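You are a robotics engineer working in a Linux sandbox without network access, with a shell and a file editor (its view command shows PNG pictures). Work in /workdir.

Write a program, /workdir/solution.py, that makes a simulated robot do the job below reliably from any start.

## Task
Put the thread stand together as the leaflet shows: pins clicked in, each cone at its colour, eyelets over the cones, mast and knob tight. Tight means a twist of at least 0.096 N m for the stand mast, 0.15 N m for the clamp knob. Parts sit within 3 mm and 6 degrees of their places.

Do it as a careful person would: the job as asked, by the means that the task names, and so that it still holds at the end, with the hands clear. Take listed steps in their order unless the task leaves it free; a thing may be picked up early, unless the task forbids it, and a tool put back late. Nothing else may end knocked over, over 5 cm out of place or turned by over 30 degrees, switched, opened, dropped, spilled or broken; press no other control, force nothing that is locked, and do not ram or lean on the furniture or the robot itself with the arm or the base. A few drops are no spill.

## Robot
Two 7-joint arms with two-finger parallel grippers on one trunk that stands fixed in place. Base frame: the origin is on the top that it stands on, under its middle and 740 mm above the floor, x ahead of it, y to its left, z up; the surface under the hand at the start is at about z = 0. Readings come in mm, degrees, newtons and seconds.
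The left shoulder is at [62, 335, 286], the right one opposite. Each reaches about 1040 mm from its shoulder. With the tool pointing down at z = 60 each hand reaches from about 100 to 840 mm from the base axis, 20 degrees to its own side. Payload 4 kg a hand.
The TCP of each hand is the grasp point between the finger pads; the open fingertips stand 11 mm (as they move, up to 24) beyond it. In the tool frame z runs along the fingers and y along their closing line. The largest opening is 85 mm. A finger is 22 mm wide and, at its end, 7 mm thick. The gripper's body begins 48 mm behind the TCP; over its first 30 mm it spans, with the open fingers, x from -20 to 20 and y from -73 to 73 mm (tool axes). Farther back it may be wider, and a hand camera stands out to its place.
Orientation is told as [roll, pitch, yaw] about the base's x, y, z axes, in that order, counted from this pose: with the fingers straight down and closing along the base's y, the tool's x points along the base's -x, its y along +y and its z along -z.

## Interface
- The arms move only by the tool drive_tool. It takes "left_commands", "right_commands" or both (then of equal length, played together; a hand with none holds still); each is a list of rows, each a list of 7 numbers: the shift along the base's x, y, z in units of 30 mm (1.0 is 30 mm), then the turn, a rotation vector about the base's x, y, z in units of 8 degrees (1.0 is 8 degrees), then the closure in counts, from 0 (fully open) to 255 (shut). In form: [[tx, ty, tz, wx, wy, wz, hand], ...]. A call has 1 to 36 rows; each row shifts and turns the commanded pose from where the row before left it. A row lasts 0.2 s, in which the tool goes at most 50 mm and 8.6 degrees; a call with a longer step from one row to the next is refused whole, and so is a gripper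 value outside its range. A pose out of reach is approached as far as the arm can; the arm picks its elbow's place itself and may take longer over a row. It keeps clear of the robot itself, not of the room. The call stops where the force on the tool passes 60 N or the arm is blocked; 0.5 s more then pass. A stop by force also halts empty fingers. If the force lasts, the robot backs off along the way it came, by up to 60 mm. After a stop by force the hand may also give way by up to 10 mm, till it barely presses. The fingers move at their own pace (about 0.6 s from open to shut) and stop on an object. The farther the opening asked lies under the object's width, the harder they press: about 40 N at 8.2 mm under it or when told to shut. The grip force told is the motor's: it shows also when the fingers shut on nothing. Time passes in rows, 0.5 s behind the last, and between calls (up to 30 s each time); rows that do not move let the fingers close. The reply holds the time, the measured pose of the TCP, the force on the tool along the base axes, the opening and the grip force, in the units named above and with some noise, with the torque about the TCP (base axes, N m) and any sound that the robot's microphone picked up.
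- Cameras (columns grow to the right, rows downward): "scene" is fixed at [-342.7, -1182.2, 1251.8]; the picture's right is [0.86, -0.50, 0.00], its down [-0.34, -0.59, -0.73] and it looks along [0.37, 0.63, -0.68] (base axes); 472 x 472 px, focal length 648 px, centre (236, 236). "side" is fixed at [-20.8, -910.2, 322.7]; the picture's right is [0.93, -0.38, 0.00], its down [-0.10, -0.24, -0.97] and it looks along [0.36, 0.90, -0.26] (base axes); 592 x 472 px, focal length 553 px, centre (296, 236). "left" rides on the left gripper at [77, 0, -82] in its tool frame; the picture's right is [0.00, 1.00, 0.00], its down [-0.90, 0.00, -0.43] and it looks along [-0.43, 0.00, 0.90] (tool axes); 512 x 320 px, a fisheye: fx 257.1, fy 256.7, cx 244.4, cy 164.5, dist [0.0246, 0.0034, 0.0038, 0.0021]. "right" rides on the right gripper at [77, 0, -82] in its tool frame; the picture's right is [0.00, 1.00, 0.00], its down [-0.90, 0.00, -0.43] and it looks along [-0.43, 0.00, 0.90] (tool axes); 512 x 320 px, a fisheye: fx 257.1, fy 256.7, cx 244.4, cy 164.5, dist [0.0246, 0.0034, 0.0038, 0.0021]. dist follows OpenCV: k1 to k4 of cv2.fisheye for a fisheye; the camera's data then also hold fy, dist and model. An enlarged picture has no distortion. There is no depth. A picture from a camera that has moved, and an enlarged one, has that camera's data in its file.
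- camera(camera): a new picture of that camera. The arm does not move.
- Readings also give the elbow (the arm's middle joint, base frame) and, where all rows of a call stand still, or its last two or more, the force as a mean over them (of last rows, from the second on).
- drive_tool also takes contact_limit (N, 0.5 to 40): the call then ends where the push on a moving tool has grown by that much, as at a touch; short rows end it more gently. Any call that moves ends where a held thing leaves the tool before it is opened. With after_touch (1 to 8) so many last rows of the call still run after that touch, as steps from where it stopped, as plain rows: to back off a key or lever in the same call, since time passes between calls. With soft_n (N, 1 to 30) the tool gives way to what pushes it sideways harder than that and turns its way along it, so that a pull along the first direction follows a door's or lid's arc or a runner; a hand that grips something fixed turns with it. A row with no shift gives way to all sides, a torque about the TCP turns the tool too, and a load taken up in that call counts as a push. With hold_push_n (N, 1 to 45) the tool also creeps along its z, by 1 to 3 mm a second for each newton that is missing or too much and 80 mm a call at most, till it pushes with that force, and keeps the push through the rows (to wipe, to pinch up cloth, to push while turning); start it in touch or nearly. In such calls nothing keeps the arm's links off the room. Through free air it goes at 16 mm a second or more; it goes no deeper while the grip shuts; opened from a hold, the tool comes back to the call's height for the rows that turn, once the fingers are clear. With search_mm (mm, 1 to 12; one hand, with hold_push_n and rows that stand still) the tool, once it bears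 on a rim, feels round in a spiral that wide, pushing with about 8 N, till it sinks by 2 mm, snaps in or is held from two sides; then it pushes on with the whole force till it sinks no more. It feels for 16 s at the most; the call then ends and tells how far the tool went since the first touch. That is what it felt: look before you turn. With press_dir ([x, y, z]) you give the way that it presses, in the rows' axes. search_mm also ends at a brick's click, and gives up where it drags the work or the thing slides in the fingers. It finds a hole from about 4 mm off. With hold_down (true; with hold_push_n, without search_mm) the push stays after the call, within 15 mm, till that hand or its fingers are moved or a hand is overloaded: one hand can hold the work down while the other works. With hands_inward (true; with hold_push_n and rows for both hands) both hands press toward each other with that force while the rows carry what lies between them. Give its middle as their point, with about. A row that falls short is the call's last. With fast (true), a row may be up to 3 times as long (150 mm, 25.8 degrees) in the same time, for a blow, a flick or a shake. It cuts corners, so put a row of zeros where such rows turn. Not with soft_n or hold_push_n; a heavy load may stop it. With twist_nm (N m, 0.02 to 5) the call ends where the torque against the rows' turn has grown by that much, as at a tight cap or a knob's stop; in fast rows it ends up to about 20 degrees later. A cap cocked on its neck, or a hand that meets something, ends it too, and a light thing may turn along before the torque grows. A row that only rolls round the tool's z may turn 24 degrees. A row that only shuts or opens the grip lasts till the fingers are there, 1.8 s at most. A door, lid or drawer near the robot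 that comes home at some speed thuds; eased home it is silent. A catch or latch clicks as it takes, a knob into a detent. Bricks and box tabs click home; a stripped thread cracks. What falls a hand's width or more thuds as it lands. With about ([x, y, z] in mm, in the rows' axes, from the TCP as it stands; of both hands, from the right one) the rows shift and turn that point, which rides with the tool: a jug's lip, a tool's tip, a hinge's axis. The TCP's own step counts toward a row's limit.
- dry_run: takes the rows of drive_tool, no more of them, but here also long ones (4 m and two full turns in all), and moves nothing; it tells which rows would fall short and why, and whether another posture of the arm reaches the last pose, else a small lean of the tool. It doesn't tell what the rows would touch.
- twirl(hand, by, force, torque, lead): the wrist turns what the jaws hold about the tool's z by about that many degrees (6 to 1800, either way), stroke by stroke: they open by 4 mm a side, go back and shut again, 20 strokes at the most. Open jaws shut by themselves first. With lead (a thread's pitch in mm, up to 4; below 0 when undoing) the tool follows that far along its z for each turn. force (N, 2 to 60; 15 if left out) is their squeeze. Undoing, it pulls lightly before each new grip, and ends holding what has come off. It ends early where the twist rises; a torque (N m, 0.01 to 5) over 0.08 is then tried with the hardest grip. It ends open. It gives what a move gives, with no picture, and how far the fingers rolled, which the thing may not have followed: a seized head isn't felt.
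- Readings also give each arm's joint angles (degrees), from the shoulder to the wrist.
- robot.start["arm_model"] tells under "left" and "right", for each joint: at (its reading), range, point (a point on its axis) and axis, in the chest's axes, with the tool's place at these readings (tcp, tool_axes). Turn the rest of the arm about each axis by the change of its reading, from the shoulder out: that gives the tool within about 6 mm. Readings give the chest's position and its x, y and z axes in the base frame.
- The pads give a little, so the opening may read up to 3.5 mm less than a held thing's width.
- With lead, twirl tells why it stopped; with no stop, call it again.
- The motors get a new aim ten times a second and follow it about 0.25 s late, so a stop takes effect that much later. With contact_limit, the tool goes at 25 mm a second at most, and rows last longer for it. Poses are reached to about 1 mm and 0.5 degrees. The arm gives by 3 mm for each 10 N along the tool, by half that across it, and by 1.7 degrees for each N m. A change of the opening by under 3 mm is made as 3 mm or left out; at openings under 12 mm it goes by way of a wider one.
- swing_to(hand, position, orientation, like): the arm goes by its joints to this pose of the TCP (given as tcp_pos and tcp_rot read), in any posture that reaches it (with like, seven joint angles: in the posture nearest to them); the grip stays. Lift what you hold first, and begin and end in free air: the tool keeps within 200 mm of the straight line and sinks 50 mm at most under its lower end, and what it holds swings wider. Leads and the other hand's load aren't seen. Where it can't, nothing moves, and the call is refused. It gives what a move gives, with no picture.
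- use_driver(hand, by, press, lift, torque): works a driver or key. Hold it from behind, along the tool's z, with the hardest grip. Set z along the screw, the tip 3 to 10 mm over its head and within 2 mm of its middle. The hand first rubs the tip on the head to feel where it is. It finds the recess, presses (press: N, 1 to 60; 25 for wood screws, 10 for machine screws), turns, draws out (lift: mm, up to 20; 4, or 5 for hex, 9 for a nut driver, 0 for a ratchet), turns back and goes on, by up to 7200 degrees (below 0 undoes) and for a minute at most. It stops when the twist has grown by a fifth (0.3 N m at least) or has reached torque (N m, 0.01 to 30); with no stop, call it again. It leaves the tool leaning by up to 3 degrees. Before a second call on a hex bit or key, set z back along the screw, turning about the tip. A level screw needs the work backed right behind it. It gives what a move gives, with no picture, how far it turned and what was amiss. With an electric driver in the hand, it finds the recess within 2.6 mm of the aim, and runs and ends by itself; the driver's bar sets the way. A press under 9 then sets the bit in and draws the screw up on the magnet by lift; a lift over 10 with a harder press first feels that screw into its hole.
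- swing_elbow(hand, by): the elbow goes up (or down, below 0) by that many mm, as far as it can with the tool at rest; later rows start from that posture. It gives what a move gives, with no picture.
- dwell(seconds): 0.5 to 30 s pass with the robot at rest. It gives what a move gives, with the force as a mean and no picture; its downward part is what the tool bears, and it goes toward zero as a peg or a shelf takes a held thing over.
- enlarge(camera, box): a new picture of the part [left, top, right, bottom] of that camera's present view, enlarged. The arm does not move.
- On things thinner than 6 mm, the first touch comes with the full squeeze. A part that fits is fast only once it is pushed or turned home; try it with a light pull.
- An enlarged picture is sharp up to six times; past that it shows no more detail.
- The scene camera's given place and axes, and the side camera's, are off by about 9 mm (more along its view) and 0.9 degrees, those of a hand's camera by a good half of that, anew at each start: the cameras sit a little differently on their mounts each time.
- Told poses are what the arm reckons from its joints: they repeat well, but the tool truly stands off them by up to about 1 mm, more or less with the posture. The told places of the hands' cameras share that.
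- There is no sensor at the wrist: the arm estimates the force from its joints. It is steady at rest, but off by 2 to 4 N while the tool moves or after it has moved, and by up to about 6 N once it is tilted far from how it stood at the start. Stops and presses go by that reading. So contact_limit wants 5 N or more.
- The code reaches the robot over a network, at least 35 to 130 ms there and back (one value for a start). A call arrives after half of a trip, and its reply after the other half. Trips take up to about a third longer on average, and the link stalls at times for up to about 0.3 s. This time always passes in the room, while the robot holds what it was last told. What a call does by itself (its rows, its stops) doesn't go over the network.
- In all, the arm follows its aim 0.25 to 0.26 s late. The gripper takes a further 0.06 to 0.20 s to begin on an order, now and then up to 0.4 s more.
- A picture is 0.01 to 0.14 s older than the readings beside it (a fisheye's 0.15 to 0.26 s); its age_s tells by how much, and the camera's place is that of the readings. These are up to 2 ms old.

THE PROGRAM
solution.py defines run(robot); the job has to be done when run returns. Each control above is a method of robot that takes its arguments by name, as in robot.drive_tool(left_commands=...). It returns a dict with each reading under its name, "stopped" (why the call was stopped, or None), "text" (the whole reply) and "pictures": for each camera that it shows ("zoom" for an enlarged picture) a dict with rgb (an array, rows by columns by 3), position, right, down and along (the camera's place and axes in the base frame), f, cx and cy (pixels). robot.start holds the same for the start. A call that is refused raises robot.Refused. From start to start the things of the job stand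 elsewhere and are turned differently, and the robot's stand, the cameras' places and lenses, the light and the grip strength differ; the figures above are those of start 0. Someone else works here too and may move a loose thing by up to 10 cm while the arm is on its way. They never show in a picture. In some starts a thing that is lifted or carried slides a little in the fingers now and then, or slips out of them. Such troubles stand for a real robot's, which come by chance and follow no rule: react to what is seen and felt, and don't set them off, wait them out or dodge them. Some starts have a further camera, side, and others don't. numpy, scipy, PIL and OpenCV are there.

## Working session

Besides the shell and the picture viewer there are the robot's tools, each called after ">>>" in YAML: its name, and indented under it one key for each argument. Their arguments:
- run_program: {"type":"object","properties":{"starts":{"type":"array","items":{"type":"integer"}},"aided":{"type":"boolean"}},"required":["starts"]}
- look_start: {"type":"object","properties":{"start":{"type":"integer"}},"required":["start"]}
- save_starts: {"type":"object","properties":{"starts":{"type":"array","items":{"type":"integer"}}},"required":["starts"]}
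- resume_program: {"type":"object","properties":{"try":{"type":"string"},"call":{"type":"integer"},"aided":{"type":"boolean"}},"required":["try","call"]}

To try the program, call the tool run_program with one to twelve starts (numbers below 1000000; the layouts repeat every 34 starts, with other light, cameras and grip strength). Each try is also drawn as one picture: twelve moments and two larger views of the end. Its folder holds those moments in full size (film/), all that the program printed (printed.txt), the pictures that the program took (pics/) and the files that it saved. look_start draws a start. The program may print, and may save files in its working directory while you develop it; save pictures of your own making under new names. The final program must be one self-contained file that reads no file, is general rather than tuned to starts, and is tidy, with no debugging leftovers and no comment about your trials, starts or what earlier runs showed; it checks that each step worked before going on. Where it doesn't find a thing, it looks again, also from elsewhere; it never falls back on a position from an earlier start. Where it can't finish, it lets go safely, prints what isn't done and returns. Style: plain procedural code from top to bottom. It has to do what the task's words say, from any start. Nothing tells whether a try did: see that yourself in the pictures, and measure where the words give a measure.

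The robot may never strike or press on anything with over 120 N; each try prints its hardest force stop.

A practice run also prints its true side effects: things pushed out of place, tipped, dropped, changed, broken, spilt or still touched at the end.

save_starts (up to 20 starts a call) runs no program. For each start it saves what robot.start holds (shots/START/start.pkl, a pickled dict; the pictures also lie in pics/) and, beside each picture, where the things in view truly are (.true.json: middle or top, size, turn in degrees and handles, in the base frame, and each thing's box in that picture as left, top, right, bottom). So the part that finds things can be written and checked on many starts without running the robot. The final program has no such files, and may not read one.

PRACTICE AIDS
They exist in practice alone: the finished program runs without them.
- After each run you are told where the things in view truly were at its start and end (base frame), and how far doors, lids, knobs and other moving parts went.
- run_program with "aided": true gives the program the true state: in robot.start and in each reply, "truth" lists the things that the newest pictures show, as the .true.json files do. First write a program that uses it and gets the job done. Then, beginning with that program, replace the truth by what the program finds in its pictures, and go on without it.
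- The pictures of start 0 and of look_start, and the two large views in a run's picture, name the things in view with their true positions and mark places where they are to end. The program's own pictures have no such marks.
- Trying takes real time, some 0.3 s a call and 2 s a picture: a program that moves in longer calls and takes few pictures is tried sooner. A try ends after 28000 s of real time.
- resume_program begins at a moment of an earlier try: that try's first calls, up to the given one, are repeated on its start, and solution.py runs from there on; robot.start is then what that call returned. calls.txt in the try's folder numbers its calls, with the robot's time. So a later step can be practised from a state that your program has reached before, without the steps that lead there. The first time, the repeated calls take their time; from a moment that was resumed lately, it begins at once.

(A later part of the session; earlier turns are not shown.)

```bash
cd /workdir && for s in 150 146; do echo "--- $s"; awk '/===== the knob/{p=1} p' runs/045_start$s/log.txt | grep -v -E 'dry_r|fit base|held' | cut -c1-170 | head -24; done; echo; echo --- 144; awk '/===== the guide/{p=1} /===== the knob/{p=0} p' runs/045_start144/log.txt | grep -v -E 'dry_r' | cut -c1-190 | head -60
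```

```text
--- 150
[654 1204] ===== the knob
[654 1204] plan knob seat inf None cpu 1
[654 1204] plan knob table 20.5 right cpu 0
[657 1212]    swing r [ 379.5 -213.5  429.9] [   0.1    0.  -159.9] F[1.7 1.5 1. ] op 31.9/0.1 q[20, 3, 0, 80, 0, 96, 0] []
[657 1212] PICK knob right [ 314.3 -454.2    0. ] yaw,pitch [150.  -5.]
[660 1216] fit knob [ 313.9 -452.5    0. ] 0.0 d [-0.4  1.6  0. ] share 0.85
[661 1222]    drive r [ 315.  -453.1   41.9] [  0.   -5.  149.9] F[0.8 1.  1.9] op 48.1/0.1 q[-16, 30, 13, 132, -17, 24, 14] []
[663 1223] fit knob [ 313.5 -452.2    0. ] 0.0 d [-0.4  0.3  0. ] share 0.79
[664 1225]    drive r [ 314.5 -452.9   29.3] [  0.   -5.  149.9] F[1.5 0.7 1.4] op 48.1/0.1 q[-17, 32, 11, 132, -18, 21, 15] []
[674 1238]   picked r [ 315.1 -452.8  124.1] [ -0.1  -4.9 149.9] F[ 2.4  1.1 -0.2] op 26.1/29.7 q[-10, 17, 19, 127, -9, 41, 6]
[674 1238] PUT DOWN right
[681 1252]    drive r [465.7 -35.6  28.5] [   0.    -4.9 -149.7] F[1.4 0.1 1.2] op 26.1/29.3 q[35, 48, 0, 88, 0, 47, -4] ["stopped in row 26 (right hand): the force on th
[683 1257] FIND AGAIN knob
[692 1272] SPOTF knob (array([464.7, -36. ,   0. ]), 0, 0) 0.80 cpu 8
[701 1298] SPOTF knob (array([464.8, -36. ,   0. ]), 0, 0) 0.61 cpu 2
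[701 1298] free knob [464.8 -36.    0. ] 0.0 tilt 0.0 d [0.1 0.  0. ] share 0.61
[701 1298]   found knob table [464.8 -36.    0. ] 0
[701 1298] plan knob seat 4.2 left cpu 0
[703 1307] PICK knob left [464.8 -36.    0. ] yaw,pitch [135.  -0.]
[706 1313] fit knob [464.5 -36.3   0. ] 0.0 d [-0.3 -0.3  0. ] share 0.76
[707 1318]    drive l [464.4 -35.8  38.8] [  0.1  -0.1 134.9] F[ 2.1 -1.7 -0.4] op 47.6/0.1 q[32, 50, -17, 83, 17, 48, -10] []
[709 1319] fit knob [464.6 -35.5   0. ] 0.0 d [0.  0.8 0. ] share 0.65
[710 1322]    drive l [464.2 -35.1  27.8] [  0.1  -0.1 134.9] F[ 1.7  0.  -1.2] op 47.6/0.2 q[32, 51, -17, 84, 18, 47, -10] []
[717 1331]   picked l [464.5 -35.7 122.6] [  0.1   0.  134.9] F[ 1.6  0.2 -0.3] op 25.5/30.1 q[30, 43, -20, 80, 16, 59, -8]
--- 146
[682 1240] ===== the knob
[682 1240] plan knob seat 2.7 right cpu 0
[682 1240] PICK knob right [ 293.8 -599.1    0. ] yaw,pitch [135.  -0.]
[685 1247] fit knob [ 293.8 -598.8    0. ] 0.0 d [0.1 0.3 0. ] share 0.80
[686 1252]    drive r [ 294.1 -598.7   39.8] [ -0.2   0.1 135. ] F[-1.5 -1.1  1. ] op 47.9/0.2 q[-37, 33, 15, 123, -21, 25, 25] []
[687 1252] fit knob [ 293.8 -597.7    0. ] 0.0 d [-0.   1.1  0. ] share 0.70
[688 1254]    drive r [ 294.1 -597.6   27.5] [ -0.2   0.1 135. ] F[0.6 0.2 1.5] op 47.9/0.0 q[-38, 35, 14, 124, -22, 22, 26] []
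[692 1260]   picked r [ 293.9 -597.4  122.9] [ -0.2   0.1 135. ] F[ 0.9 -0.8 -1.3] op 25.5/42.8 q[-31, 22, 22, 119, -13, 40, 18]
[698 1269] fit ring [ 372.9 -143.8  241.8] 0.0 d [-0.7  0.   0. ] share 0.97
[699 1270]   over [ 372.9 -143.8  241.8]
[702 1275]    drive r [ 373.1 -143.6  263.9] [   0.     0.3 -143.8] F[0.9 1.5 0.1] op 25.5/42.5 q[19, 10, -13, 103, 2, 66, 2] []
[703 1276]    drive r [ 373.2 -143.5  263.9] [   0.     0.3 -143.8] F[0.  1.  1.1] op 25.5/42.8 q[19, 10, -13, 103, 2, 66, 2] ["stopped in row 4 (right hand): the force o
[704 1280] PRINT the knob: the left hand has no clear way
[713 1298]    drive l [ 375.5 -143.2  262.6] [  0.3   0.  120.4] F[-3.2  0.8  2.1] op 47.9/0.1 q[45, 39, -23, 60, 14, 82, -5] []
[720 1310]    drive r [ 341.4 -239.9  236.6] [  0.5 -50.1  96.6] F[-0.2  1.   0.8] op 36.4/0.1 q[-13, 20, 15, 121, -44, 79, -29] []
[724 1315]    drive r [ 341.  -239.7  236.6] [  0.5 -50.1  96.1] F[-0.5  0.8  0.1] op 13.7/0.2 q[-13, 20, 15, 121, -44, 79, -29] []
[725 1377]    twirl l [ 373.2 -144.4  259.5] [  0.2   0.5 -59.5] F[-2.1 -0.7 -0.6] op 38.4/0.0 q[35, 46, -50, 59, 33, 87, 162] ['fingers rolled: 900.0', 'strokes: 6']
[726 1449]    twirl l [ 372.7 -143.8  256.6] [ -0.2  -0.3 -60.1] F[-1.2  0.9  0.2] op 38.4/0.0 q[35, 45, -50, 60, 33, 86, 162] ['fingers rolled: 900.0', 'strokes: 6']
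[727 1498]    twirl l [ 373.4 -144.4  256.6] [ 0.4  0.1 -4.3] F[-1.4  0.7  0.8] op 38.9/0.1 q[39, 43, -37, 60, 24, 84, 112] ['fingers rolled: 333.0', 'strokes: 5', 'stopp
[730 1502]    drive l [ 373.4 -144.4  256.6] [ 0.4  0.1 -4.3] F[-1.5  0.7  0.8] op 38.9/0.1 q[39, 43, -37, 60, 24, 84, 112] []
[736 1510] free bar [ 374.2 -144.6  219.9] -84.5 tilt 0.0 d [0.4 0.2 0. ] share 0.72
[736 1510] free bar [ 375.1 -144.   226.6] -84.2 tilt 9.0 d [1.3 0.8 5.5] share 0.49
[736 1510] BAR askew -0.94 []
[736 1510] ===== clearing the hands

--- 144
[779 1492] ===== the guide bar
[779 1492] plan bar seat 2.2 right cpu 0
[782 1499]    swing r [ 379.7 -214.   430.8] [  -0.1    0.2 -160.1] F[ 0.4 -0.8 -1.4] op 31.7/0.1 q[26, 3, 7, 80, 0, 96, 0] []
[782 1499] PICK bar right [486.3  -0.4   0. ] yaw,pitch [-177.6   -0. ]
[785 1502] fit bar [485.1  -0.7   0. ] -87.8 d [-1.1 -0.3  0. ] share 0.97
[786 1508]    drive r [460.5  -1.5  37.4] [  -0.1   -0.1 -177.8] F[ 0.4 -1.9 -1.4] op 35.6/0.0 q[41, 46, 4, 90, -4, 43, -33] []
[787 1508] fit bar [485.   -0.5   0. ] -87.8 d [-0.1  0.2  0. ] share 0.94
[788 1510]    drive r [460.9  -1.5  25.6] [  -0.1   -0.1 -177.8] F[ 0.7 -1.6 -1.7] op 35.6/0.1 q[41, 47, 3, 91, -4, 41, -33] []
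[792 1516] held bar [24.3 -0.1 25.5] d [ 0.1 -0.1 -0.1] tilt 0.5 share 0.97 
[792 1516]   picked r [460.2  -0.5 120.3] [  -0.1   -0.1 -177.8] F[ 2.3 -2.5 -3.9] op 14.1/35.7 q[41, 38, 4, 87, -3, 54, -34]
[795 1520] fit base [321.7 -20.7  -0.2] -90.3 d [ 0.1 -0.7  0. ] share 0.88
[796 1520] held bar [24.2 -0.1 25.6] d [-0.   0.   0.1] tilt 0.2 share 0.93 
[798 1522] fit ring [376.9 -20.2 241.9] 0.0 d [-0.7  0.8  0. ] share 0.97
[799 1524]   over [376.9 -20.2 241.9]
[803 1530]    drive r [352.8 -19.9 258.7] [  0.3  -0.9 179.6] F[ 0.7 -1.5 -1.7] op 14.1/35.5 q[50, 19, 5, 92, -2, 69, -44] []
[804 1532]    drive r [352.9 -19.9 246.2] [  0.3  -0.7 179.5] F[ 0.8 -3.   1.3] op 14.1/35.8 q[50, 19, 5, 94, -2, 67, -44] []
[805 1533]    drive r [352.9 -19.9 246.2] [  0.3  -0.7 179.6] F[ 0.8 -3.1  1.5] op 14.1/35.6 q[50, 19, 5, 94, -2, 67, -44] []
[808 1537] fit base [321.4 -20.8  -0.1] -90.3 d [-0.2 -0.1  0. ] share 0.90
[809 1537] free bar [375.9 -20.4 219.9] -90.7 tilt 0.0 d [-1.6  0.6  0. ] share 0.48
[809 1537] free bar [380.2 -20.6 225.2] -89.8 tilt 14.2 d [2.8 0.5 4.2] share 0.48
[809 1537] PRINT the guide bar: the bar is not to be seen at its seat
[809 1537] FIND AGAIN bar
[818 1550] SPOTF bar (array([346. , -20.8,  20. ]), 173, 0) 0.18 cpu 6
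[826 1574]    swing l [379.6 213.4 430.1] [  0.    0.3 159.9] F[ 0.7  1.1 -1. ] op 85.1/0.1 q[16, 3, -3, 80, 0, 95, 0] []
[832 1582] SPOTF bar (array([300.3, -29.8,  24.7]), 94, 5) 0.17 cpu 6
[832 1582] free bar [350.7 -26.3  18.9] 171.4 tilt 3.7 d [ 4.6 -5.6 -1.1] share 0.13
[843 1609] free bar [378.3 -21.  221.3] -91.0 tilt 8.2 d [0.9 0.1 1.4] share 0.73
[843 1609]   found bar stand [  0.  56. 220.] 0
```

```bash
cd /workdir && cat src/70_handle.py
```

```text
# Handling things

def ease_grip(job, hand):
    """A firm grip squashes a pad's hole. Ease it, while the pad still lies, till it is only just held. Tells if it is."""
    for _ in range(3):
        reply = set_opening(job, hand, PAD_OPENING)
        if -0.7 < reply[hand + "_opening"] - PAD_OPENING < 2.0 and 1.0 < reply[hand + "_gripper_force"] < 6.0:
            return True
    return False


def close_on(job, hand, thing):
    """Shut the fingers. Tells whether they hold a thing of the right width; if not, they open again."""
    grip = grip_of(thing)
    reply = set_opening(job, hand, 0.0)
    fitting = abs(reply[hand + "_opening"] - grip["width"]) < 3.0 + 0.12 * grip["width"]
    if fitting and reply[hand + "_gripper_force"] > SLACK_GRIP and (thing["kind"] != "pad" or ease_grip(job, hand)):
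        return True
    set_opening(job, hand, grip["open"])
    return False


def squared(grip):
    """How closing fingers leave a thing: its axis across their closing line, and midway between them."""
    axis, pinch = grip[1][:, 2], np.array([0.0, 0.0, 12.0])
    turning = turn(np.degrees(np.cross(axis, unit(axis * [1, 0, 1]))))
    return (pinch + turning @ (grip[0] - pinch)) * [1, 0, 1], turning @ grip[1]


def pick(job, hand, thing, poses):
    """Take a thing, with a look at it from afar and one from close by, and lift it clear."""
    was, least = thing["pose"], 0.45 if thing["pose"][1][2, 2] > 0.999 else 0.3
    job["closure"][hand] = closure_for(grip_of(thing)["open"])
    travel(job, hand, poses[-1])
    for width, rises in ((4.0 if thing["on"] == "rack" else 9.0, (32.0, 12.0)), (2.5, (12.0, 0.0))):
        look_at(job, hand, thing, width, least)
        grasp = joined(thing["pose"], relative(was, poses[0]))
        touched = lead(job, hand, [shifted(grasp, rise * UP) for rise in rises], step=5.0, still=REST, contact_limit=8.0)
        if touched and tool_pose(job, hand)[0][2] > grasp[0][2] + 2.0:
            break
        settle(job, hand, shifted(grasp, rises[-1] * UP + touched * UP))
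    grip = squared(held_as(thing, tool_pose(job, hand)))
    if tool_pose(job, hand)[0][2] > grasp[0][2] + 2.5 or not close_on(job, hand, thing):
        thing["on"] = None
        job["blocked"].append(grasp)
        nudge(job, hand, 60.0 * UP, step=15.0)
        raise Mishap(f"the fingers did not get hold of the {thing['kind']}")
    thing.update(on=hand, pose=grip, taken=True, finds=[])
    nudge(job, hand, 32.0 * UP, step=6.0)
    lead(job, hand, [shifted(grasp, LIFT * UP)], step=20.0, still=2)
    measure_grip(job, hand)


def put_down(job, hand):
    """Set the held thing down on a free spot of the table, where it has to be sought afresh."""
    thing = held_by(job, hand)
    for _ in range(2):
        poses, _ = plan_place(job, hand, thing, thing["pose"], None)
        if poses is None:
            raise Mishap(f"there is no place to put the {thing['kind']} down")
        make_room(job, hand, poses)
        travel(job, hand, poses[-1])
        measure_grip(job, hand)
    lead(job, hand, [shifted(poses[0], -2.0 * UP)], step=4.0, still=1, contact_limit=6.0)
    thing.update({"pose": pose_of(job, thing), "on": None, "at tip": False})
    thing.setdefault("spots", []).append(middle_of(SHAPES[thing["kind"]], thing["pose"]))
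    set_opening(job, hand, grip_of(thing)["open"])
    lead(job, hand, [poses[-1]], step=10.0)


def step_aside(job, hand, thing, over, centre):
    """A shift from the pose over a point, away from the camera's side, after which nothing in the hand hides that point."""
    shape, toward = SHAPES[thing["kind"]], unit(over[1][:, 0] * [1, 1, 0])
    extent, points = (shape["solid"] @ joined(over, thing["pose"])[1].T @ toward).max(), centre + ring(8.0, 0.0)
    for distance in np.arange(11.0, 60.0, 5.0):
        tool = shifted(over, 6.0 * UP - (extent + distance) * toward)
        eye, held = hand_camera(job, hand, tool)["place"], joined(tool, thing["pose"])
        hidden = hidden_by_fingers({"tool": tool, "opening": job["now"][hand + "_opening"]}, points, eye).any()
        if "round" in shape:
            hidden |= hidden_by_part(shape["profile"], into(held, points), into(held, eye), 1.0).any()
        if not hidden:
            break
    return tool[0] - over[0]


def bring_over(job, hand, thing, seat):
    """Carry the held thing to its seat, and measure the seat and the grip. Gives the thing's pose as it meets the entry."""
    grip = grip_of(thing)
    poses, _ = plan_place(job, hand, thing, thing["pose"], seat)
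    planned = relative(job["base"]["pose"], joined(poses[-1], thing["pose"]))
    make_room(job, hand, poses)
    travel(job, hand, poses[-1])
    look_at(job, hand, job["base"], 9.0, 0.4)
    measure_grip(job, hand)
    entry = joined(job["base"]["pose"], (np.r_[seat[:2], grip["entry"]], planned[1]))
    high = holding_pose(joined(job["base"]["pose"], planned), thing["pose"])
    if not grip["ring"] or (thing["kind"] in RODS and level_pitch(thing["pose"]) < -32.0):
        lead(job, hand, [high], step=15.0)
        return entry
    over = holding_pose(shifted(entry, HOVER * UP), thing["pose"])
    beside = step_aside(job, hand, thing, over, entry[0])
    lead(job, hand, [shifted(high, beside), shifted(over, beside)], step=20.0, still=REST)
    found = find_ring(job, hand, entry[0], grip["ring"], 4.0)
    entry = entry if found is None else (found, entry[1])
    lead(job, hand, [holding_pose(shifted(entry, (HOVER + 6.0) * UP), thing["pose"])], step=15.0)
    return entry


def thread_on(job, hand, thing, entry):
    """Lower the held thing till it has entered. Where it meets a rim, look at the grip again and try gently to the side.

    A leaning hand's camera judges distance poorly, so the tries then spread farther along its view."""
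    closing, pitch = unit(holding_pose(entry, thing["pose"])[1][:, 1] * [1, 1, 0]), level_pitch(thing["pose"])
    spread = 1.0 + abs(pitch) / 14.0
    tries = [(1.6 * i + 0.8 * j, 1.4 * j) for i in range(-6, 7) for j in range(-2, 3)]
    tries.sort(key=lambda aside: math.hypot(aside[0] / spread, aside[1]))
    for count, (along, across) in enumerate(tries[:1] + tries[:19]):
        start = holding_pose(shifted(entry, along * np.cross(closing, UP) + across * closing + HOVER * UP), thing["pose"])
        lead(job, hand, [start], step=10.0, still=2)
        settle(job, hand, start, thing["pose"][0])
        nudge(job, hand, -(HOVER + grip_of(thing)["dip"]) * UP, step=1.0, still=2, contact_limit=5.0)
        sunk = entry[0][2] - pose_of(job, thing)[0][2]
        if sunk > 3.0:
            return
        nudge(job, hand, (sunk + HOVER + 16.0 * (count % 5 == 0)) * UP, step=8.0, still=REST * (count % 5 == 0))
        if count % 5 == 0 and measure_grip(job, hand) > 0.55 and abs(level_pitch(thing["pose"]) - pitch) > 5.0:
            break
    raise Mishap(f"the {thing['kind']} does not go on")


def thread_pad(job, hand, pad, entry):
    """Put a pad over its pin's tip in one quick move and look whether it went on, or came loose there.

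    A miss shifts it in the fingers. The next try then aims a little to the side, if need be with a new grip."""
    was, misses = pad["pose"], pad.get("misses", 0)
    aside = holding_pose(entry, was)[1] @ PAD_AIMS[misses % len(PAD_AIMS)]
    start = holding_pose(shifted(entry, np.r_[aside[:2], 1.5]), was)
    lead(job, hand, [shifted(start, 0.5 * UP)], step=5.0, still=2)
    settle(job, hand, start, was[0], 0.2)
    pad["at tip"] = True
    reply = drive(job, hand, [shifted(aimed_pose(job, hand), -(1.5 + grip_of(pad)["dip"]) * UP)], still=2)
    share = measure_grip(job, hand)
    place, axes = pose_of(job, pad)
    if (entry[0][2] - place[2] > 2.5 and axes[2, 2] > 0.94) if share > 0.55 else reply[hand + "_gripper_force"] < SLACK_GRIP:
        pad["pose"] = was
        return
    pad["misses"] = misses + 1
    lead(job, hand, [shifted(start, 10.0 * UP)], step=2.0, still=REST)
    if measure_grip(job, hand) < 0.9 or misses % 2 or pose_of(job, pad)[1][2, 2] < 0.995:
        job["shunned"][hand].append(start)
        put_down(job, hand)
    raise Mishap("the pad missed its pin")


def let_go(job, hand, thing, seat):
    """Open the fingers round a seated thing and draw them up clear of it."""
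    thing.update(on="stand", pose=upright(*seat))
    nudge(job, hand, max(0.0, tool_pose(job, hand)[0][2] - aimed_pose(job, hand)[0][2]) * UP, contact_limit=40.0)
    set_opening(job, hand, grip_of(thing)["open"] - 4.0)
    top = max(grip_of(thing)["entry"], seat[2] + height_of(thing))
    nudge(job, hand, (top + 60.0 - aimed_pose(job, hand)[0][2]) * UP, step=15.0, still=REST)


def reach_in(job, hands, options, opening, without, guide):
    """Bring the handiest of some empty hands to a pose at a thing that guides it, after a look at that thing.

    Each option lists that pose and the approach to it. Gives the hand and the option's poses as corrected."""
    points = obstacles(job, without, None if len(hands) > 1 else other(hands[0]))
    choices = [(*easiest(job, hand, options, opening, points, BASE_TOP), hand) for hand in hands]
    poses, _, hand = min(choices, key=lambda entry: entry[1])
    if poses is None:
        raise Mishap(f"no hand gets to its place at the {guide['kind']}")
    if len(hands) > 1:
        ease_arm(job, hand)
        make_room(job, hand, poses)
    job["closure"][hand], was = closure_for(opening), guide["pose"]
    travel(job, hand, poses[-1])
    look_at(job, hand, guide, 6.0, 0.3)
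    poses = [joined(guide["pose"], relative(was, pose)) for pose in poses]
    if lead(job, hand, poses[::-1], step=5.0, still=2, contact_limit=8.0):
        job["shunned"][hand].append(poses[0])
        raise Mishap(f"the {hand} hand met something at the {guide['kind']}")
    settle(job, hand, poses[0])
    return hand, poses


def shove(job, thing):
    """Push a thing that no hand can take to where it has more room. Either way it has to be sought afresh."""
    hands, without = empty_hands(job), [thing] + [job["base"]] * bool(solid_of(job, thing)[:, 2].min() > 12.0)
    points = obstacles(job, without)
    for way, length in shoves(job, thing, points):
        options = shove_options(thing, way, length)
        if any(easiest(job, hand, options, 0.0, points, BASE_TOP)[0] for hand in hands):
            hand, _ = reach_in(job, hands, options, 0.0, without, thing)
            thing.update(pose=shifted(thing["pose"], length * way), on=None, finds=[])
            nudge(job, hand, 12.0 * UP - 5.0 * way, step=4.0)
            nudge(job, hand, 80.0 * UP, step=15.0)
            return
    thing["on"] = None
    raise Mishap(f"no hand can take the {thing['kind']}")
```

```bash
cd /workdir && cat src/60_search.py
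```

```text
# Looking

def raise_hands(job):
    """Lift both hands, untwist the wrists and bring each in front of its own column."""
    for hand in HANDS:
        place, axes = tool_pose(job, hand)
        drive(job, hand, [(np.r_[place[:2], max(place[2], 430.0)], axes)])
    for hand in HANDS:
        place, axes = aimed_pose(job, hand)
        roll = (job["now"][hand + "_joint angles"] * job["mirror"][hand])[6]
        drive(job, hand, [(place, turn([0, 0, roll * k / 4]) @ axes) for k in (1, 2, 3)])
        drive(job, hand, arcs(job, hand, [polar(job, hand, aimed_pose(job, hand)), np.array([0.0, 300.0, 780.0, 0, 0, 0])]))


def empty_hands(job):
    """The hands that hold nothing, with their fingers set to open wide on the next move."""
    hands = [hand for hand in HANDS if not held_by(job, hand)]
    job["closure"].update(dict.fromkeys(hands, 0.0))
    return hands


def overview(job, variant):
    """Pictures of the whole table from high above; each variant is taken from other places."""
    swing, twist = ((0.0, 0.0), (-14.0, 65.0), (-28.0, -65.0))[variant % 3]
    pictures = []
    for hand in empty_hands(job):
        ease_arm(job, hand)
        outward = np.sign(job["shoulder"][hand][1])
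        poses = [from_polar(job, hand, outward * (bearing + swing), radius, 735.0, twist, pitch if variant % 3 == 0 else 0.0)
                 for bearing, radius, pitch in ((0, 300, 0), (0, 435, 20), (-28, 462, 20), (-55, 352, 0))]
        if variant % 3:
            poses = [from_polar(job, hand, outward * 25.0, 290.0, 700.0, twist)] + poses
        make_room(job, hand, poses)
        for pose in poses:
            if clearance(job, pose, 85.0, obstacles(job)) > 20.0:
                with contextlib.suppress(Mishap):
                    travel(job, hand, pose)
                    pictures.append(take_picture(job, hand))
    return pictures


def take_stock(job, view, things, least=0.55):
    """Seek the things in a view of the table. Those that are found stand on the table from then on."""
    for thing in things:
        thing["on"] = None
    for thing in things:
        pose, sure = spot(job, view, thing["kind"], obstacles(job))
        if sure > least:
            thing.update(pose=pose, on="table")


def find_edges(job, view):
    """Note the table's edges as outward normals and distances. Beyond the far ones there may be walls."""
    wood = cv2.morphologyEx((layer(view, "wood", 0) > 0.7).astype(np.uint8), cv2.MORPH_OPEN, np.ones((7, 7), np.uint8))
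    _, labels, sizes, _ = cv2.connectedComponentsWithStats(wood)
    top = view["grid"][labels == 1 + sizes[1:, cv2.CC_STAT_AREA].argmax()]
    slant = cv2.minAreaRect(top[:, :2].astype(np.float32))[2]
    job["edges"] = []
    for normal, along, _ in (turn([0, 0, slant + 90 * k]).T for k in range(4)):
        strips = np.round(top @ along / 20.0)
        job["edges"].append((normal, np.median([(top[strips == strip] @ normal).max() for strip in np.unique(strips)])))
    job["walls"] = [(normal, level + 10.0) for normal, level in job["edges"] if level > 300.0 and normal[0] > -0.5]


def calibrate(job, hand):
    """Look at the base from many sides, near and far, to learn how this hand's camera sits."""
    base, pictures = job["base"], []
    middle, along = out_of(base["pose"], np.array([0, 14, 20.0])), base["pose"][1][:, 0]
    bearing = heading(middle - job["shoulder"][hand])
    views = []
    for offset, twist, distance, pitch in ((0, 0, 300, 0), (70, -80, 260, 0), (-70, -80, 160, 0), (0, 0, 150, 0),
                                           (0, 0, 200, -22), (70, 80, 160, 0), (-70, 80, 260, 0), (0, 0, 280, 15)):
        aim, axes = middle + offset * along, tool_axes(bearing + 180.0 + twist, pitch)
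        pose = (aim - distance * axes[:, 2], axes)
        if posture(job, hand, pose)[2] > 0.0 and clearance(job, pose, 85.0, obstacles(job)) > 30.0:
            views.append((aim, pose))
    if len(views) < 3:
        raise Mishap(f"the {hand} hand cannot get a good look at the base")
    make_room(job, hand, [pose for _, pose in views])
    for aim, pose in views:
        travel(job, hand, pose)
        pictures.append(take_picture(job, hand, aim + np.outer([-60, 60], along), 70))
    pose = base["pose"]
    for count in (1, 3, len(pictures)):
        pose, miss = fit_mount(job, hand, pictures[:count], pose)
    if miss > 1.5:
        raise Mishap(f"the {hand} camera's pictures of the base do not agree")
    base["pose"] = pose


def mark_colours(view, base):
    """The colours of the base's marks, in the order of its seats."""
    marks = [out_of(base, box_points([x - 8, -38.5, BASE_TOP], [x + 8, -38.5, BASE_TOP], 4.0)) for x in SEATS]
    cells = [(mark - view["grid"][0, 0]) / CELL for mark in marks]
    return max(itertools.permutations(COLOURS), key=lambda colours: sum(
        sample(layer(view, colour, BASE_TOP), mark[None, :, 1::-1]).mean() for colour, mark in zip(colours, cells)))


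def survey(job, variant):
    """Calibrate both cameras and find everything on the table."""
    pictures = overview(job, variant)
    fixtures = [thing for thing in job["things"] if thing["kind"] in ("base", "leaflet", "rack")]
    view = table_view(job, pictures, *TABLE_REACH)
    find_edges(job, view)
    take_stock(job, view, fixtures, 0.1)
    if job["base"]["on"] is None:
        raise Mishap("the base is not to be seen")
    for hand in HANDS[::-1]:
        calibrate(job, hand)
    view = table_view(job, pictures, *TABLE_REACH)
    find_edges(job, view)
    take_stock(job, view, [thing for thing in job["things"] if thing["kind"] not in ("pin", "mast")])
    if any(thing["on"] is None for thing in fixtures):
        raise Mishap("the base, the rack or the leaflet is not to be seen")
    job["colours"] = mark_colours(view, job["base"]["pose"])
    racked = [thing for thing in job["things"] if thing["kind"] in ("pin", "mast")]
    for thing, x in zip(racked, (*RACK_PINS, RACK_MAST)):
        home = joined(fixtures[2]["pose"], upright(x, 0, 6))
        thing.update(pose=home, home=home, on="rack")


def look_round(job, point, reach):
    """Pictures of what is within some reach of a point, from up to three sides."""
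    points, tours, pictures = obstacles(job), [], []
    for hand in empty_hands(job):
        bearing, tour = heading(point - job["shoulder"][hand]), []
        for twist in (-95.0, 0.0, 95.0):
            turns = [turn([0, 0, bearing]) @ turn([0, -lean, 0]) @ tool_axes(180.0 + twist) for lean in (0, -15, 15, -30, 30)]
            options = [[(point + axes @ [aside, 0.0, -distance], axes)]
                       for axes in turns for distance, aside in ((215, 50), (305, 60), (255, 0))]
            tour.append(easiest(job, hand, options, 85.0, points, limit=100.0))
        tours.append((sum(cost for _, cost in tour), hand, [poses[0] for poses, _ in tour if poses]))
    for _, hand, poses in sorted(tours, key=lambda tour: tour[0]):
        for pose in poses if len(pictures) < 2 else []:
            with contextlib.suppress(Mishap):
                ease_arm(job, hand)
                make_room(job, hand, poses)
                travel(job, hand, pose)
                pictures.append(take_picture(job, hand, point, reach))
    return pictures


def seen_in_place(job, thing):
    """Whether a missing thing is at its seat, perched on the pin there, or still in the rack. If so, that is noted."""
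    shape, seat, guesses = SHAPES[thing["kind"]], thing.get("seat"), []
    if seat is not None and not part_at(job, thing["kind"], seat):
        guesses.append((joined(job["base"]["pose"], upright(*seat)), "stand"))
        if grip_of(thing)["entry"] == PIN_TOP:
            guesses.append((joined(job["base"]["pose"], upright(*seat[:2], PIN_TOP)), "table"))
    if "home" in thing:
        guesses.append((thing["home"], "rack"))
    for pose, on in guesses:
        pictures = look_round(job, middle_of(shape, pose), 25.0 + shape["size"] / 2.0)
        screens = screens_for(job, {"pose": pose, "on": "rack" if on == "rack" else None})
        found, share = (fit_in_rack(job, pictures, shape, pose, screens) if on == "rack"
                        else fit_freely(job, pictures, shape, pose, 5.0, screens))
        near = math.dist(found[0][:2], pose[0][:2]) < 3.5 and -6.0 < found[0][2] - pose[0][2] < 10.0
        if share > (0.45 if on == "rack" else 0.55) and (near or on == "table"):
            thing.update(pose=upright(*seat) if on == "stand" else found, on=on)
            return True
    return False


def spot_lost(job, pictures, low, high, kind, tried=()):
    """Where a lost thing is on a stretch of the table, away from the poses that were tried, and how sure that is.

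    Known things that it could be taken for are left out of the pictures. A cone's colour is only met on the leaflet."""
    known = [thing for thing in job["things"] if thing["on"] not in (None, *HANDS) and thing is not job["base"]
             and ("cone" not in kind or thing["kind"] == "leaflet")]
    taken = np.vstack(trunk_parts(job) + [out_of(pose, SHAPES[kind]["solid"]) for pose in tried])
    return spot(job, table_view(job, pictures, low, high, known), kind, taken, kind != "base")


def seek_near(job, thing, point):
    """Seek a thing round a point, and again more closely where it seems to lie. Gives its pose there and how sure that is.

    A place at which it was found before, but could not be taken, counts for less."""
    kind, shape, found = thing["kind"], SHAPES[thing["kind"]], (None, 0.0)
    point = np.r_[point[:2], BASE_TOP]
    for reach in np.array([150.0, 50.0]) + shape["size"] / 2.0:
        pictures = look_round(job, point, reach)
        if not pictures:
            break
        rivals = [spot_lost(job, pictures, point - reach, point + reach, kind)]
        if found[0]:
            pose, share = fit_freely(job, pictures, shape, found[0], 5.0, screens_for(job, dict(thing, pose=found[0])))
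            rivals.append((pose, min((found[1] + share) / 2.0, share) * (not in_base(job, shape, pose))))
        found = max(rivals, key=lambda entry: entry[1])
        if found[1] < 0.15:
            break
        point = middle_of(shape, found[0])
        if found[1] > 0.85 and found[0][1][2, 2] > 0.999:
            break
    return found[0], found[1] * 0.75 ** sum(np.linalg.norm(point - place) < 15.0 for place in thing.get("finds", []))


def find_again(job, thing):
    """Seek a thing that is not where it was: round its last place first, then all over the table from new places."""
    kind, shape = thing["kind"], SHAPES[thing["kind"]]
    finds = [(None, 0.0) if thing["pose"] is None else seek_near(job, thing, middle_of(shape, thing["pose"]))]
    if finds[0][1] < 0.7 and thing["pose"] is not None and seen_in_place(job, thing):
        return
    for _ in range(2):
        if max(sure for _, sure in finds) > FOUND:
            break
        job["overviews"] += 1
        pictures, tried = overview(job, job["overviews"]), [pose for pose, sure in finds if sure > 0.15]
        for _ in range(2):
            pose, sure = spot_lost(job, pictures, *TABLE_REACH, kind, tried)
            if sure < 0.2 or finds[-1][1] > FOUND:
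                break
            finds.append(seek_near(job, thing, middle_of(shape, pose)))
            tried.append(pose)
    pose, sure = max(finds, key=lambda entry: entry[1])
    if sure < 0.15:
        raise Mishap(f"the {kind} is not to be found")
    thing.update(pose=pose, on="table", finds=thing.get("finds", []) + [middle_of(shape, pose)])


def look_at(job, hand, thing, width, least):
    """Fit a resting thing in an enlarged picture. It counts as lost if too little of it is there."""
    shape, screens = SHAPES[thing["kind"]], screens_for(job, thing)
    picture = take_picture(job, hand, out_of(thing["pose"], shape["solid"]), width + 4.0)
    pose, share = fit_on_table(job, [picture], shape, thing["pose"], width, screens)
    if share < least:
        thing["on"] = None
        raise Mishap(f"the {thing['kind']} is not where it was")
    if thing is job["base"] and share > 0.7:
        pose, _ = refine_pose(job, [picture], shape, pose, np.eye(6)[[0, 1, 2, 5]], screens, 1.5)
    thing["pose"] = pose


def find_ring(job, hand, centre, radius, width):
    """The middle of a level ring-shaped edge near a point, or None."""
    picture = take_picture(job, hand, centre, radius + width + 8.0)
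    pose, share = fit_on_table(job, [picture], {"edges": circle([0, 0, 0], radius, 40), "round": True}, upright(*centre), width)
    return pose[0] if share > 0.6 else None


def confirm(job, hand, thing):
    """Check that a thing is at its seat. Gives its pose as seen, in the stand's frame."""
    shape, pose = SHAPES[thing["kind"]], pose_of(job, thing)
    picture = take_picture(job, hand, out_of(pose, shape["solid"]), 12.0)
    droops = (0.0, 8.5) if thing["kind"] == "bar" else (0.0,)
    guesses = [joined(pose, (0.14 * droop * UP, turn([droop, 0, 0]))) for droop in droops]
    fits = [fit_freely(job, [picture], shape, guess, 3.0, screens_for(job, thing)) for guess in guesses]
    seen, share = max(fits, key=lambda entry: entry[1])
    if share < 0.5:
        thing.update(pose=pose, on=None)
        raise Mishap(f"the {thing['kind']} is not to be seen at its seat")
    return relative(job["base"]["pose"], seen)
```

```bash
cd /workdir && grep -h "free bar" runs/045_start*/log.txt | cut -c1-110 | awk '{print}' | head -44
```

```text
[725 1342] free bar [329.8  29.1 222.7] -87.1 tilt 5.5 d [ 3.2 -1.   2.7] share 0.63
[725 1342] free bar [327.6  29.4 221.1] -87.9 tilt 8.5 d [ 0.9 -0.7  0. ] share 0.66
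[768 1602] free bar [326.6  30.1 219.5] -89.8 tilt 0.0 d [-0.5 -1.   0. ] share 0.96
[768 1602] free bar [325.4  32.4 216.6] -89.8 tilt 3.2 d [-1.7  1.3 -4. ] share 0.56
[656 1188] free bar [371.5 101.2 222. ] -92.7 tilt 5.4 d [ 3.2 -0.1  2.1] share 0.65
[656 1188] free bar [369.4 101.1 221.1] -93.5 tilt 8.4 d [ 1.1 -0.2 -0. ] share 0.81
[698 1428] free bar [368.7 100.9 220. ] -92.5 tilt 0.0 d [ 0.4 -0.4  0. ] share 0.85
[698 1428] free bar [372.  101.4 221.2] -92.5 tilt 8.5 d [3.6 0.2 0. ] share 0.51
[809 1537] free bar [375.9 -20.4 219.9] -90.7 tilt 0.0 d [-1.6  0.6  0. ] share 0.48
[809 1537] free bar [380.2 -20.6 225.2] -89.8 tilt 14.2 d [2.8 0.5 4.2] share 0.48
[832 1582] free bar [350.7 -26.3  18.9] 171.4 tilt 3.7 d [ 4.6 -5.6 -1.1] share 0.13
[843 1609] free bar [378.3 -21.  221.3] -91.0 tilt 8.2 d [0.9 0.1 1.4] share 0.73
[916 1912] free bar [377.7 -20.3 219.9] -89.2 tilt 0.0 d [ 0.4 -0.   0. ] share 0.94
[916 1912] free bar [376.1 -17.9 216.8] -89.1 tilt 3.2 d [-1.2  2.4 -4.3] share 0.53
[618 1125] free bar [330.2 -33.4 221.5] -107.9 tilt 4.8 d [ 3.2 -1.6  1.4] share 0.67
[618 1125] free bar [328.1 -33.1 221.4] -107.3 tilt 8.5 d [ 1.1 -1.3  0. ] share 0.88
[677 1399] free bar [328.1 -32.5 220. ] -105.9 tilt 0.0 d [0.6 0.2 0. ] share 0.99
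[677 1399] free bar [325.8 -33.5 217.5] -105.6 tilt 4.8 d [-1.6 -0.8 -3.6] share 0.48
[714 1489] free bar [327.7 -32.4 220. ] -106.7 tilt 0.0 d [ 0.5 -0.4  0. ] share 0.92
[714 1489] free bar [327.8 -32.2 220.3] -106.7 tilt 0.3 d [ 0.6 -0.3 -0.9] share 0.79
[682 1240] free bar [ 376.5 -143.5  221.9] -83.6 tilt 5.6 d [3.2 0.4 2.1] share 0.64
[682 1240] free bar [ 374.5 -144.   221. ] -83.1 tilt 8.5 d [ 1.2 -0.1  0. ] share 0.86
[736 1510] free bar [ 374.2 -144.6  219.9] -84.5 tilt 0.0 d [0.4 0.2 0. ] share 0.72
[736 1510] free bar [ 375.1 -144.   226.6] -84.2 tilt 9.0 d [1.3 0.8 5.5] share 0.49
[641 1161] free bar [187.4  90.  220.6] 51.7 tilt 4.2 d [-2.7  1.7  0.6] share 0.64
[641 1161] free bar [188.9  88.8 222.3] 51.0 tilt 9.5 d [-1.2  0.5  1.1] share 0.77
[723 1488] free bar [189.5  88.7 219.8] 51.9 tilt 0.0 d [0.1 0.2 0. ] share 0.86
[723 1488] free bar [188.8  89.2 220. ] 51.9 tilt 2.7 d [-0.6  0.6 -1. ] share 0.45
[747 1397] free bar [382. -28. 222.] -90.9 tilt 5.7 d [ 3.2 -0.8  2.1] share 0.64
[747 1397] free bar [380.1 -27.7 221.1] -91.5 tilt 8.5 d [ 1.2 -0.4  0. ] share 0.93
[798 1669] free bar [379.9 -28.  220.7] -90.6 tilt 0.5 d [-0.6 -2.4  3.9] share 0.76
[798 1669] free bar [378.4 -25.5 216.2] -90.7 tilt 3.9 d [-2.2 -0.  -1.8] share 0.53
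[661 1152] free bar [380.   30.1 221.8] -88.4 tilt 4.9 d [3.1 0.  1.7] share 0.64
[661 1152] free bar [377.7  29.5 221.3] -87.9 tilt 8.5 d [ 0.9 -0.5  0. ] share 0.83
[707 1396] free bar [377.5  29.2 219.8] -90.1 tilt 0.0 d [ 0.3 -0.6  0. ] share 0.91
[707 1396] free bar [376.3  31.4 217.5] -90.1 tilt 3.8 d [-0.9  1.6 -3.5] share 0.56
[654 1204] free bar [205.   15.8 220.5] 39.4 tilt 4.3 d [-2.   2.2  0.7] share 0.63
[654 1204] free bar [206.3  14.1 221.5] 40.2 tilt 9.2 d [-0.7  0.5  0.5] share 0.72
[765 1586] free bar [206.5  13.8 219.6] 41.0 tilt 0.0 d [-0.9  0.7  0. ] share 0.91
[765 1586] free bar [205.2  11.4 217.3] 41.0 tilt 3.5 d [-2.2 -1.7 -3.6] share 0.51
[772 1420] free bar [333.6 131.3 222.5] -88.5 tilt 6.2 d [ 3.  -0.5  2.7] share 0.66
[772 1420] free bar [331.5 131.1 220.9] -89.3 tilt 8.4 d [ 0.9 -0.7 -0. ] share 0.82
[838 1751] free bar [332.  130.7 219.8] -90.3 tilt 0.0 d [0.7 0.1 0. ] share 0.97
[838 1751] free bar [330.5 130.1 216.2] -91.5 tilt 3.0 d [-0.9 -0.6 -4.9] share 0.64
```

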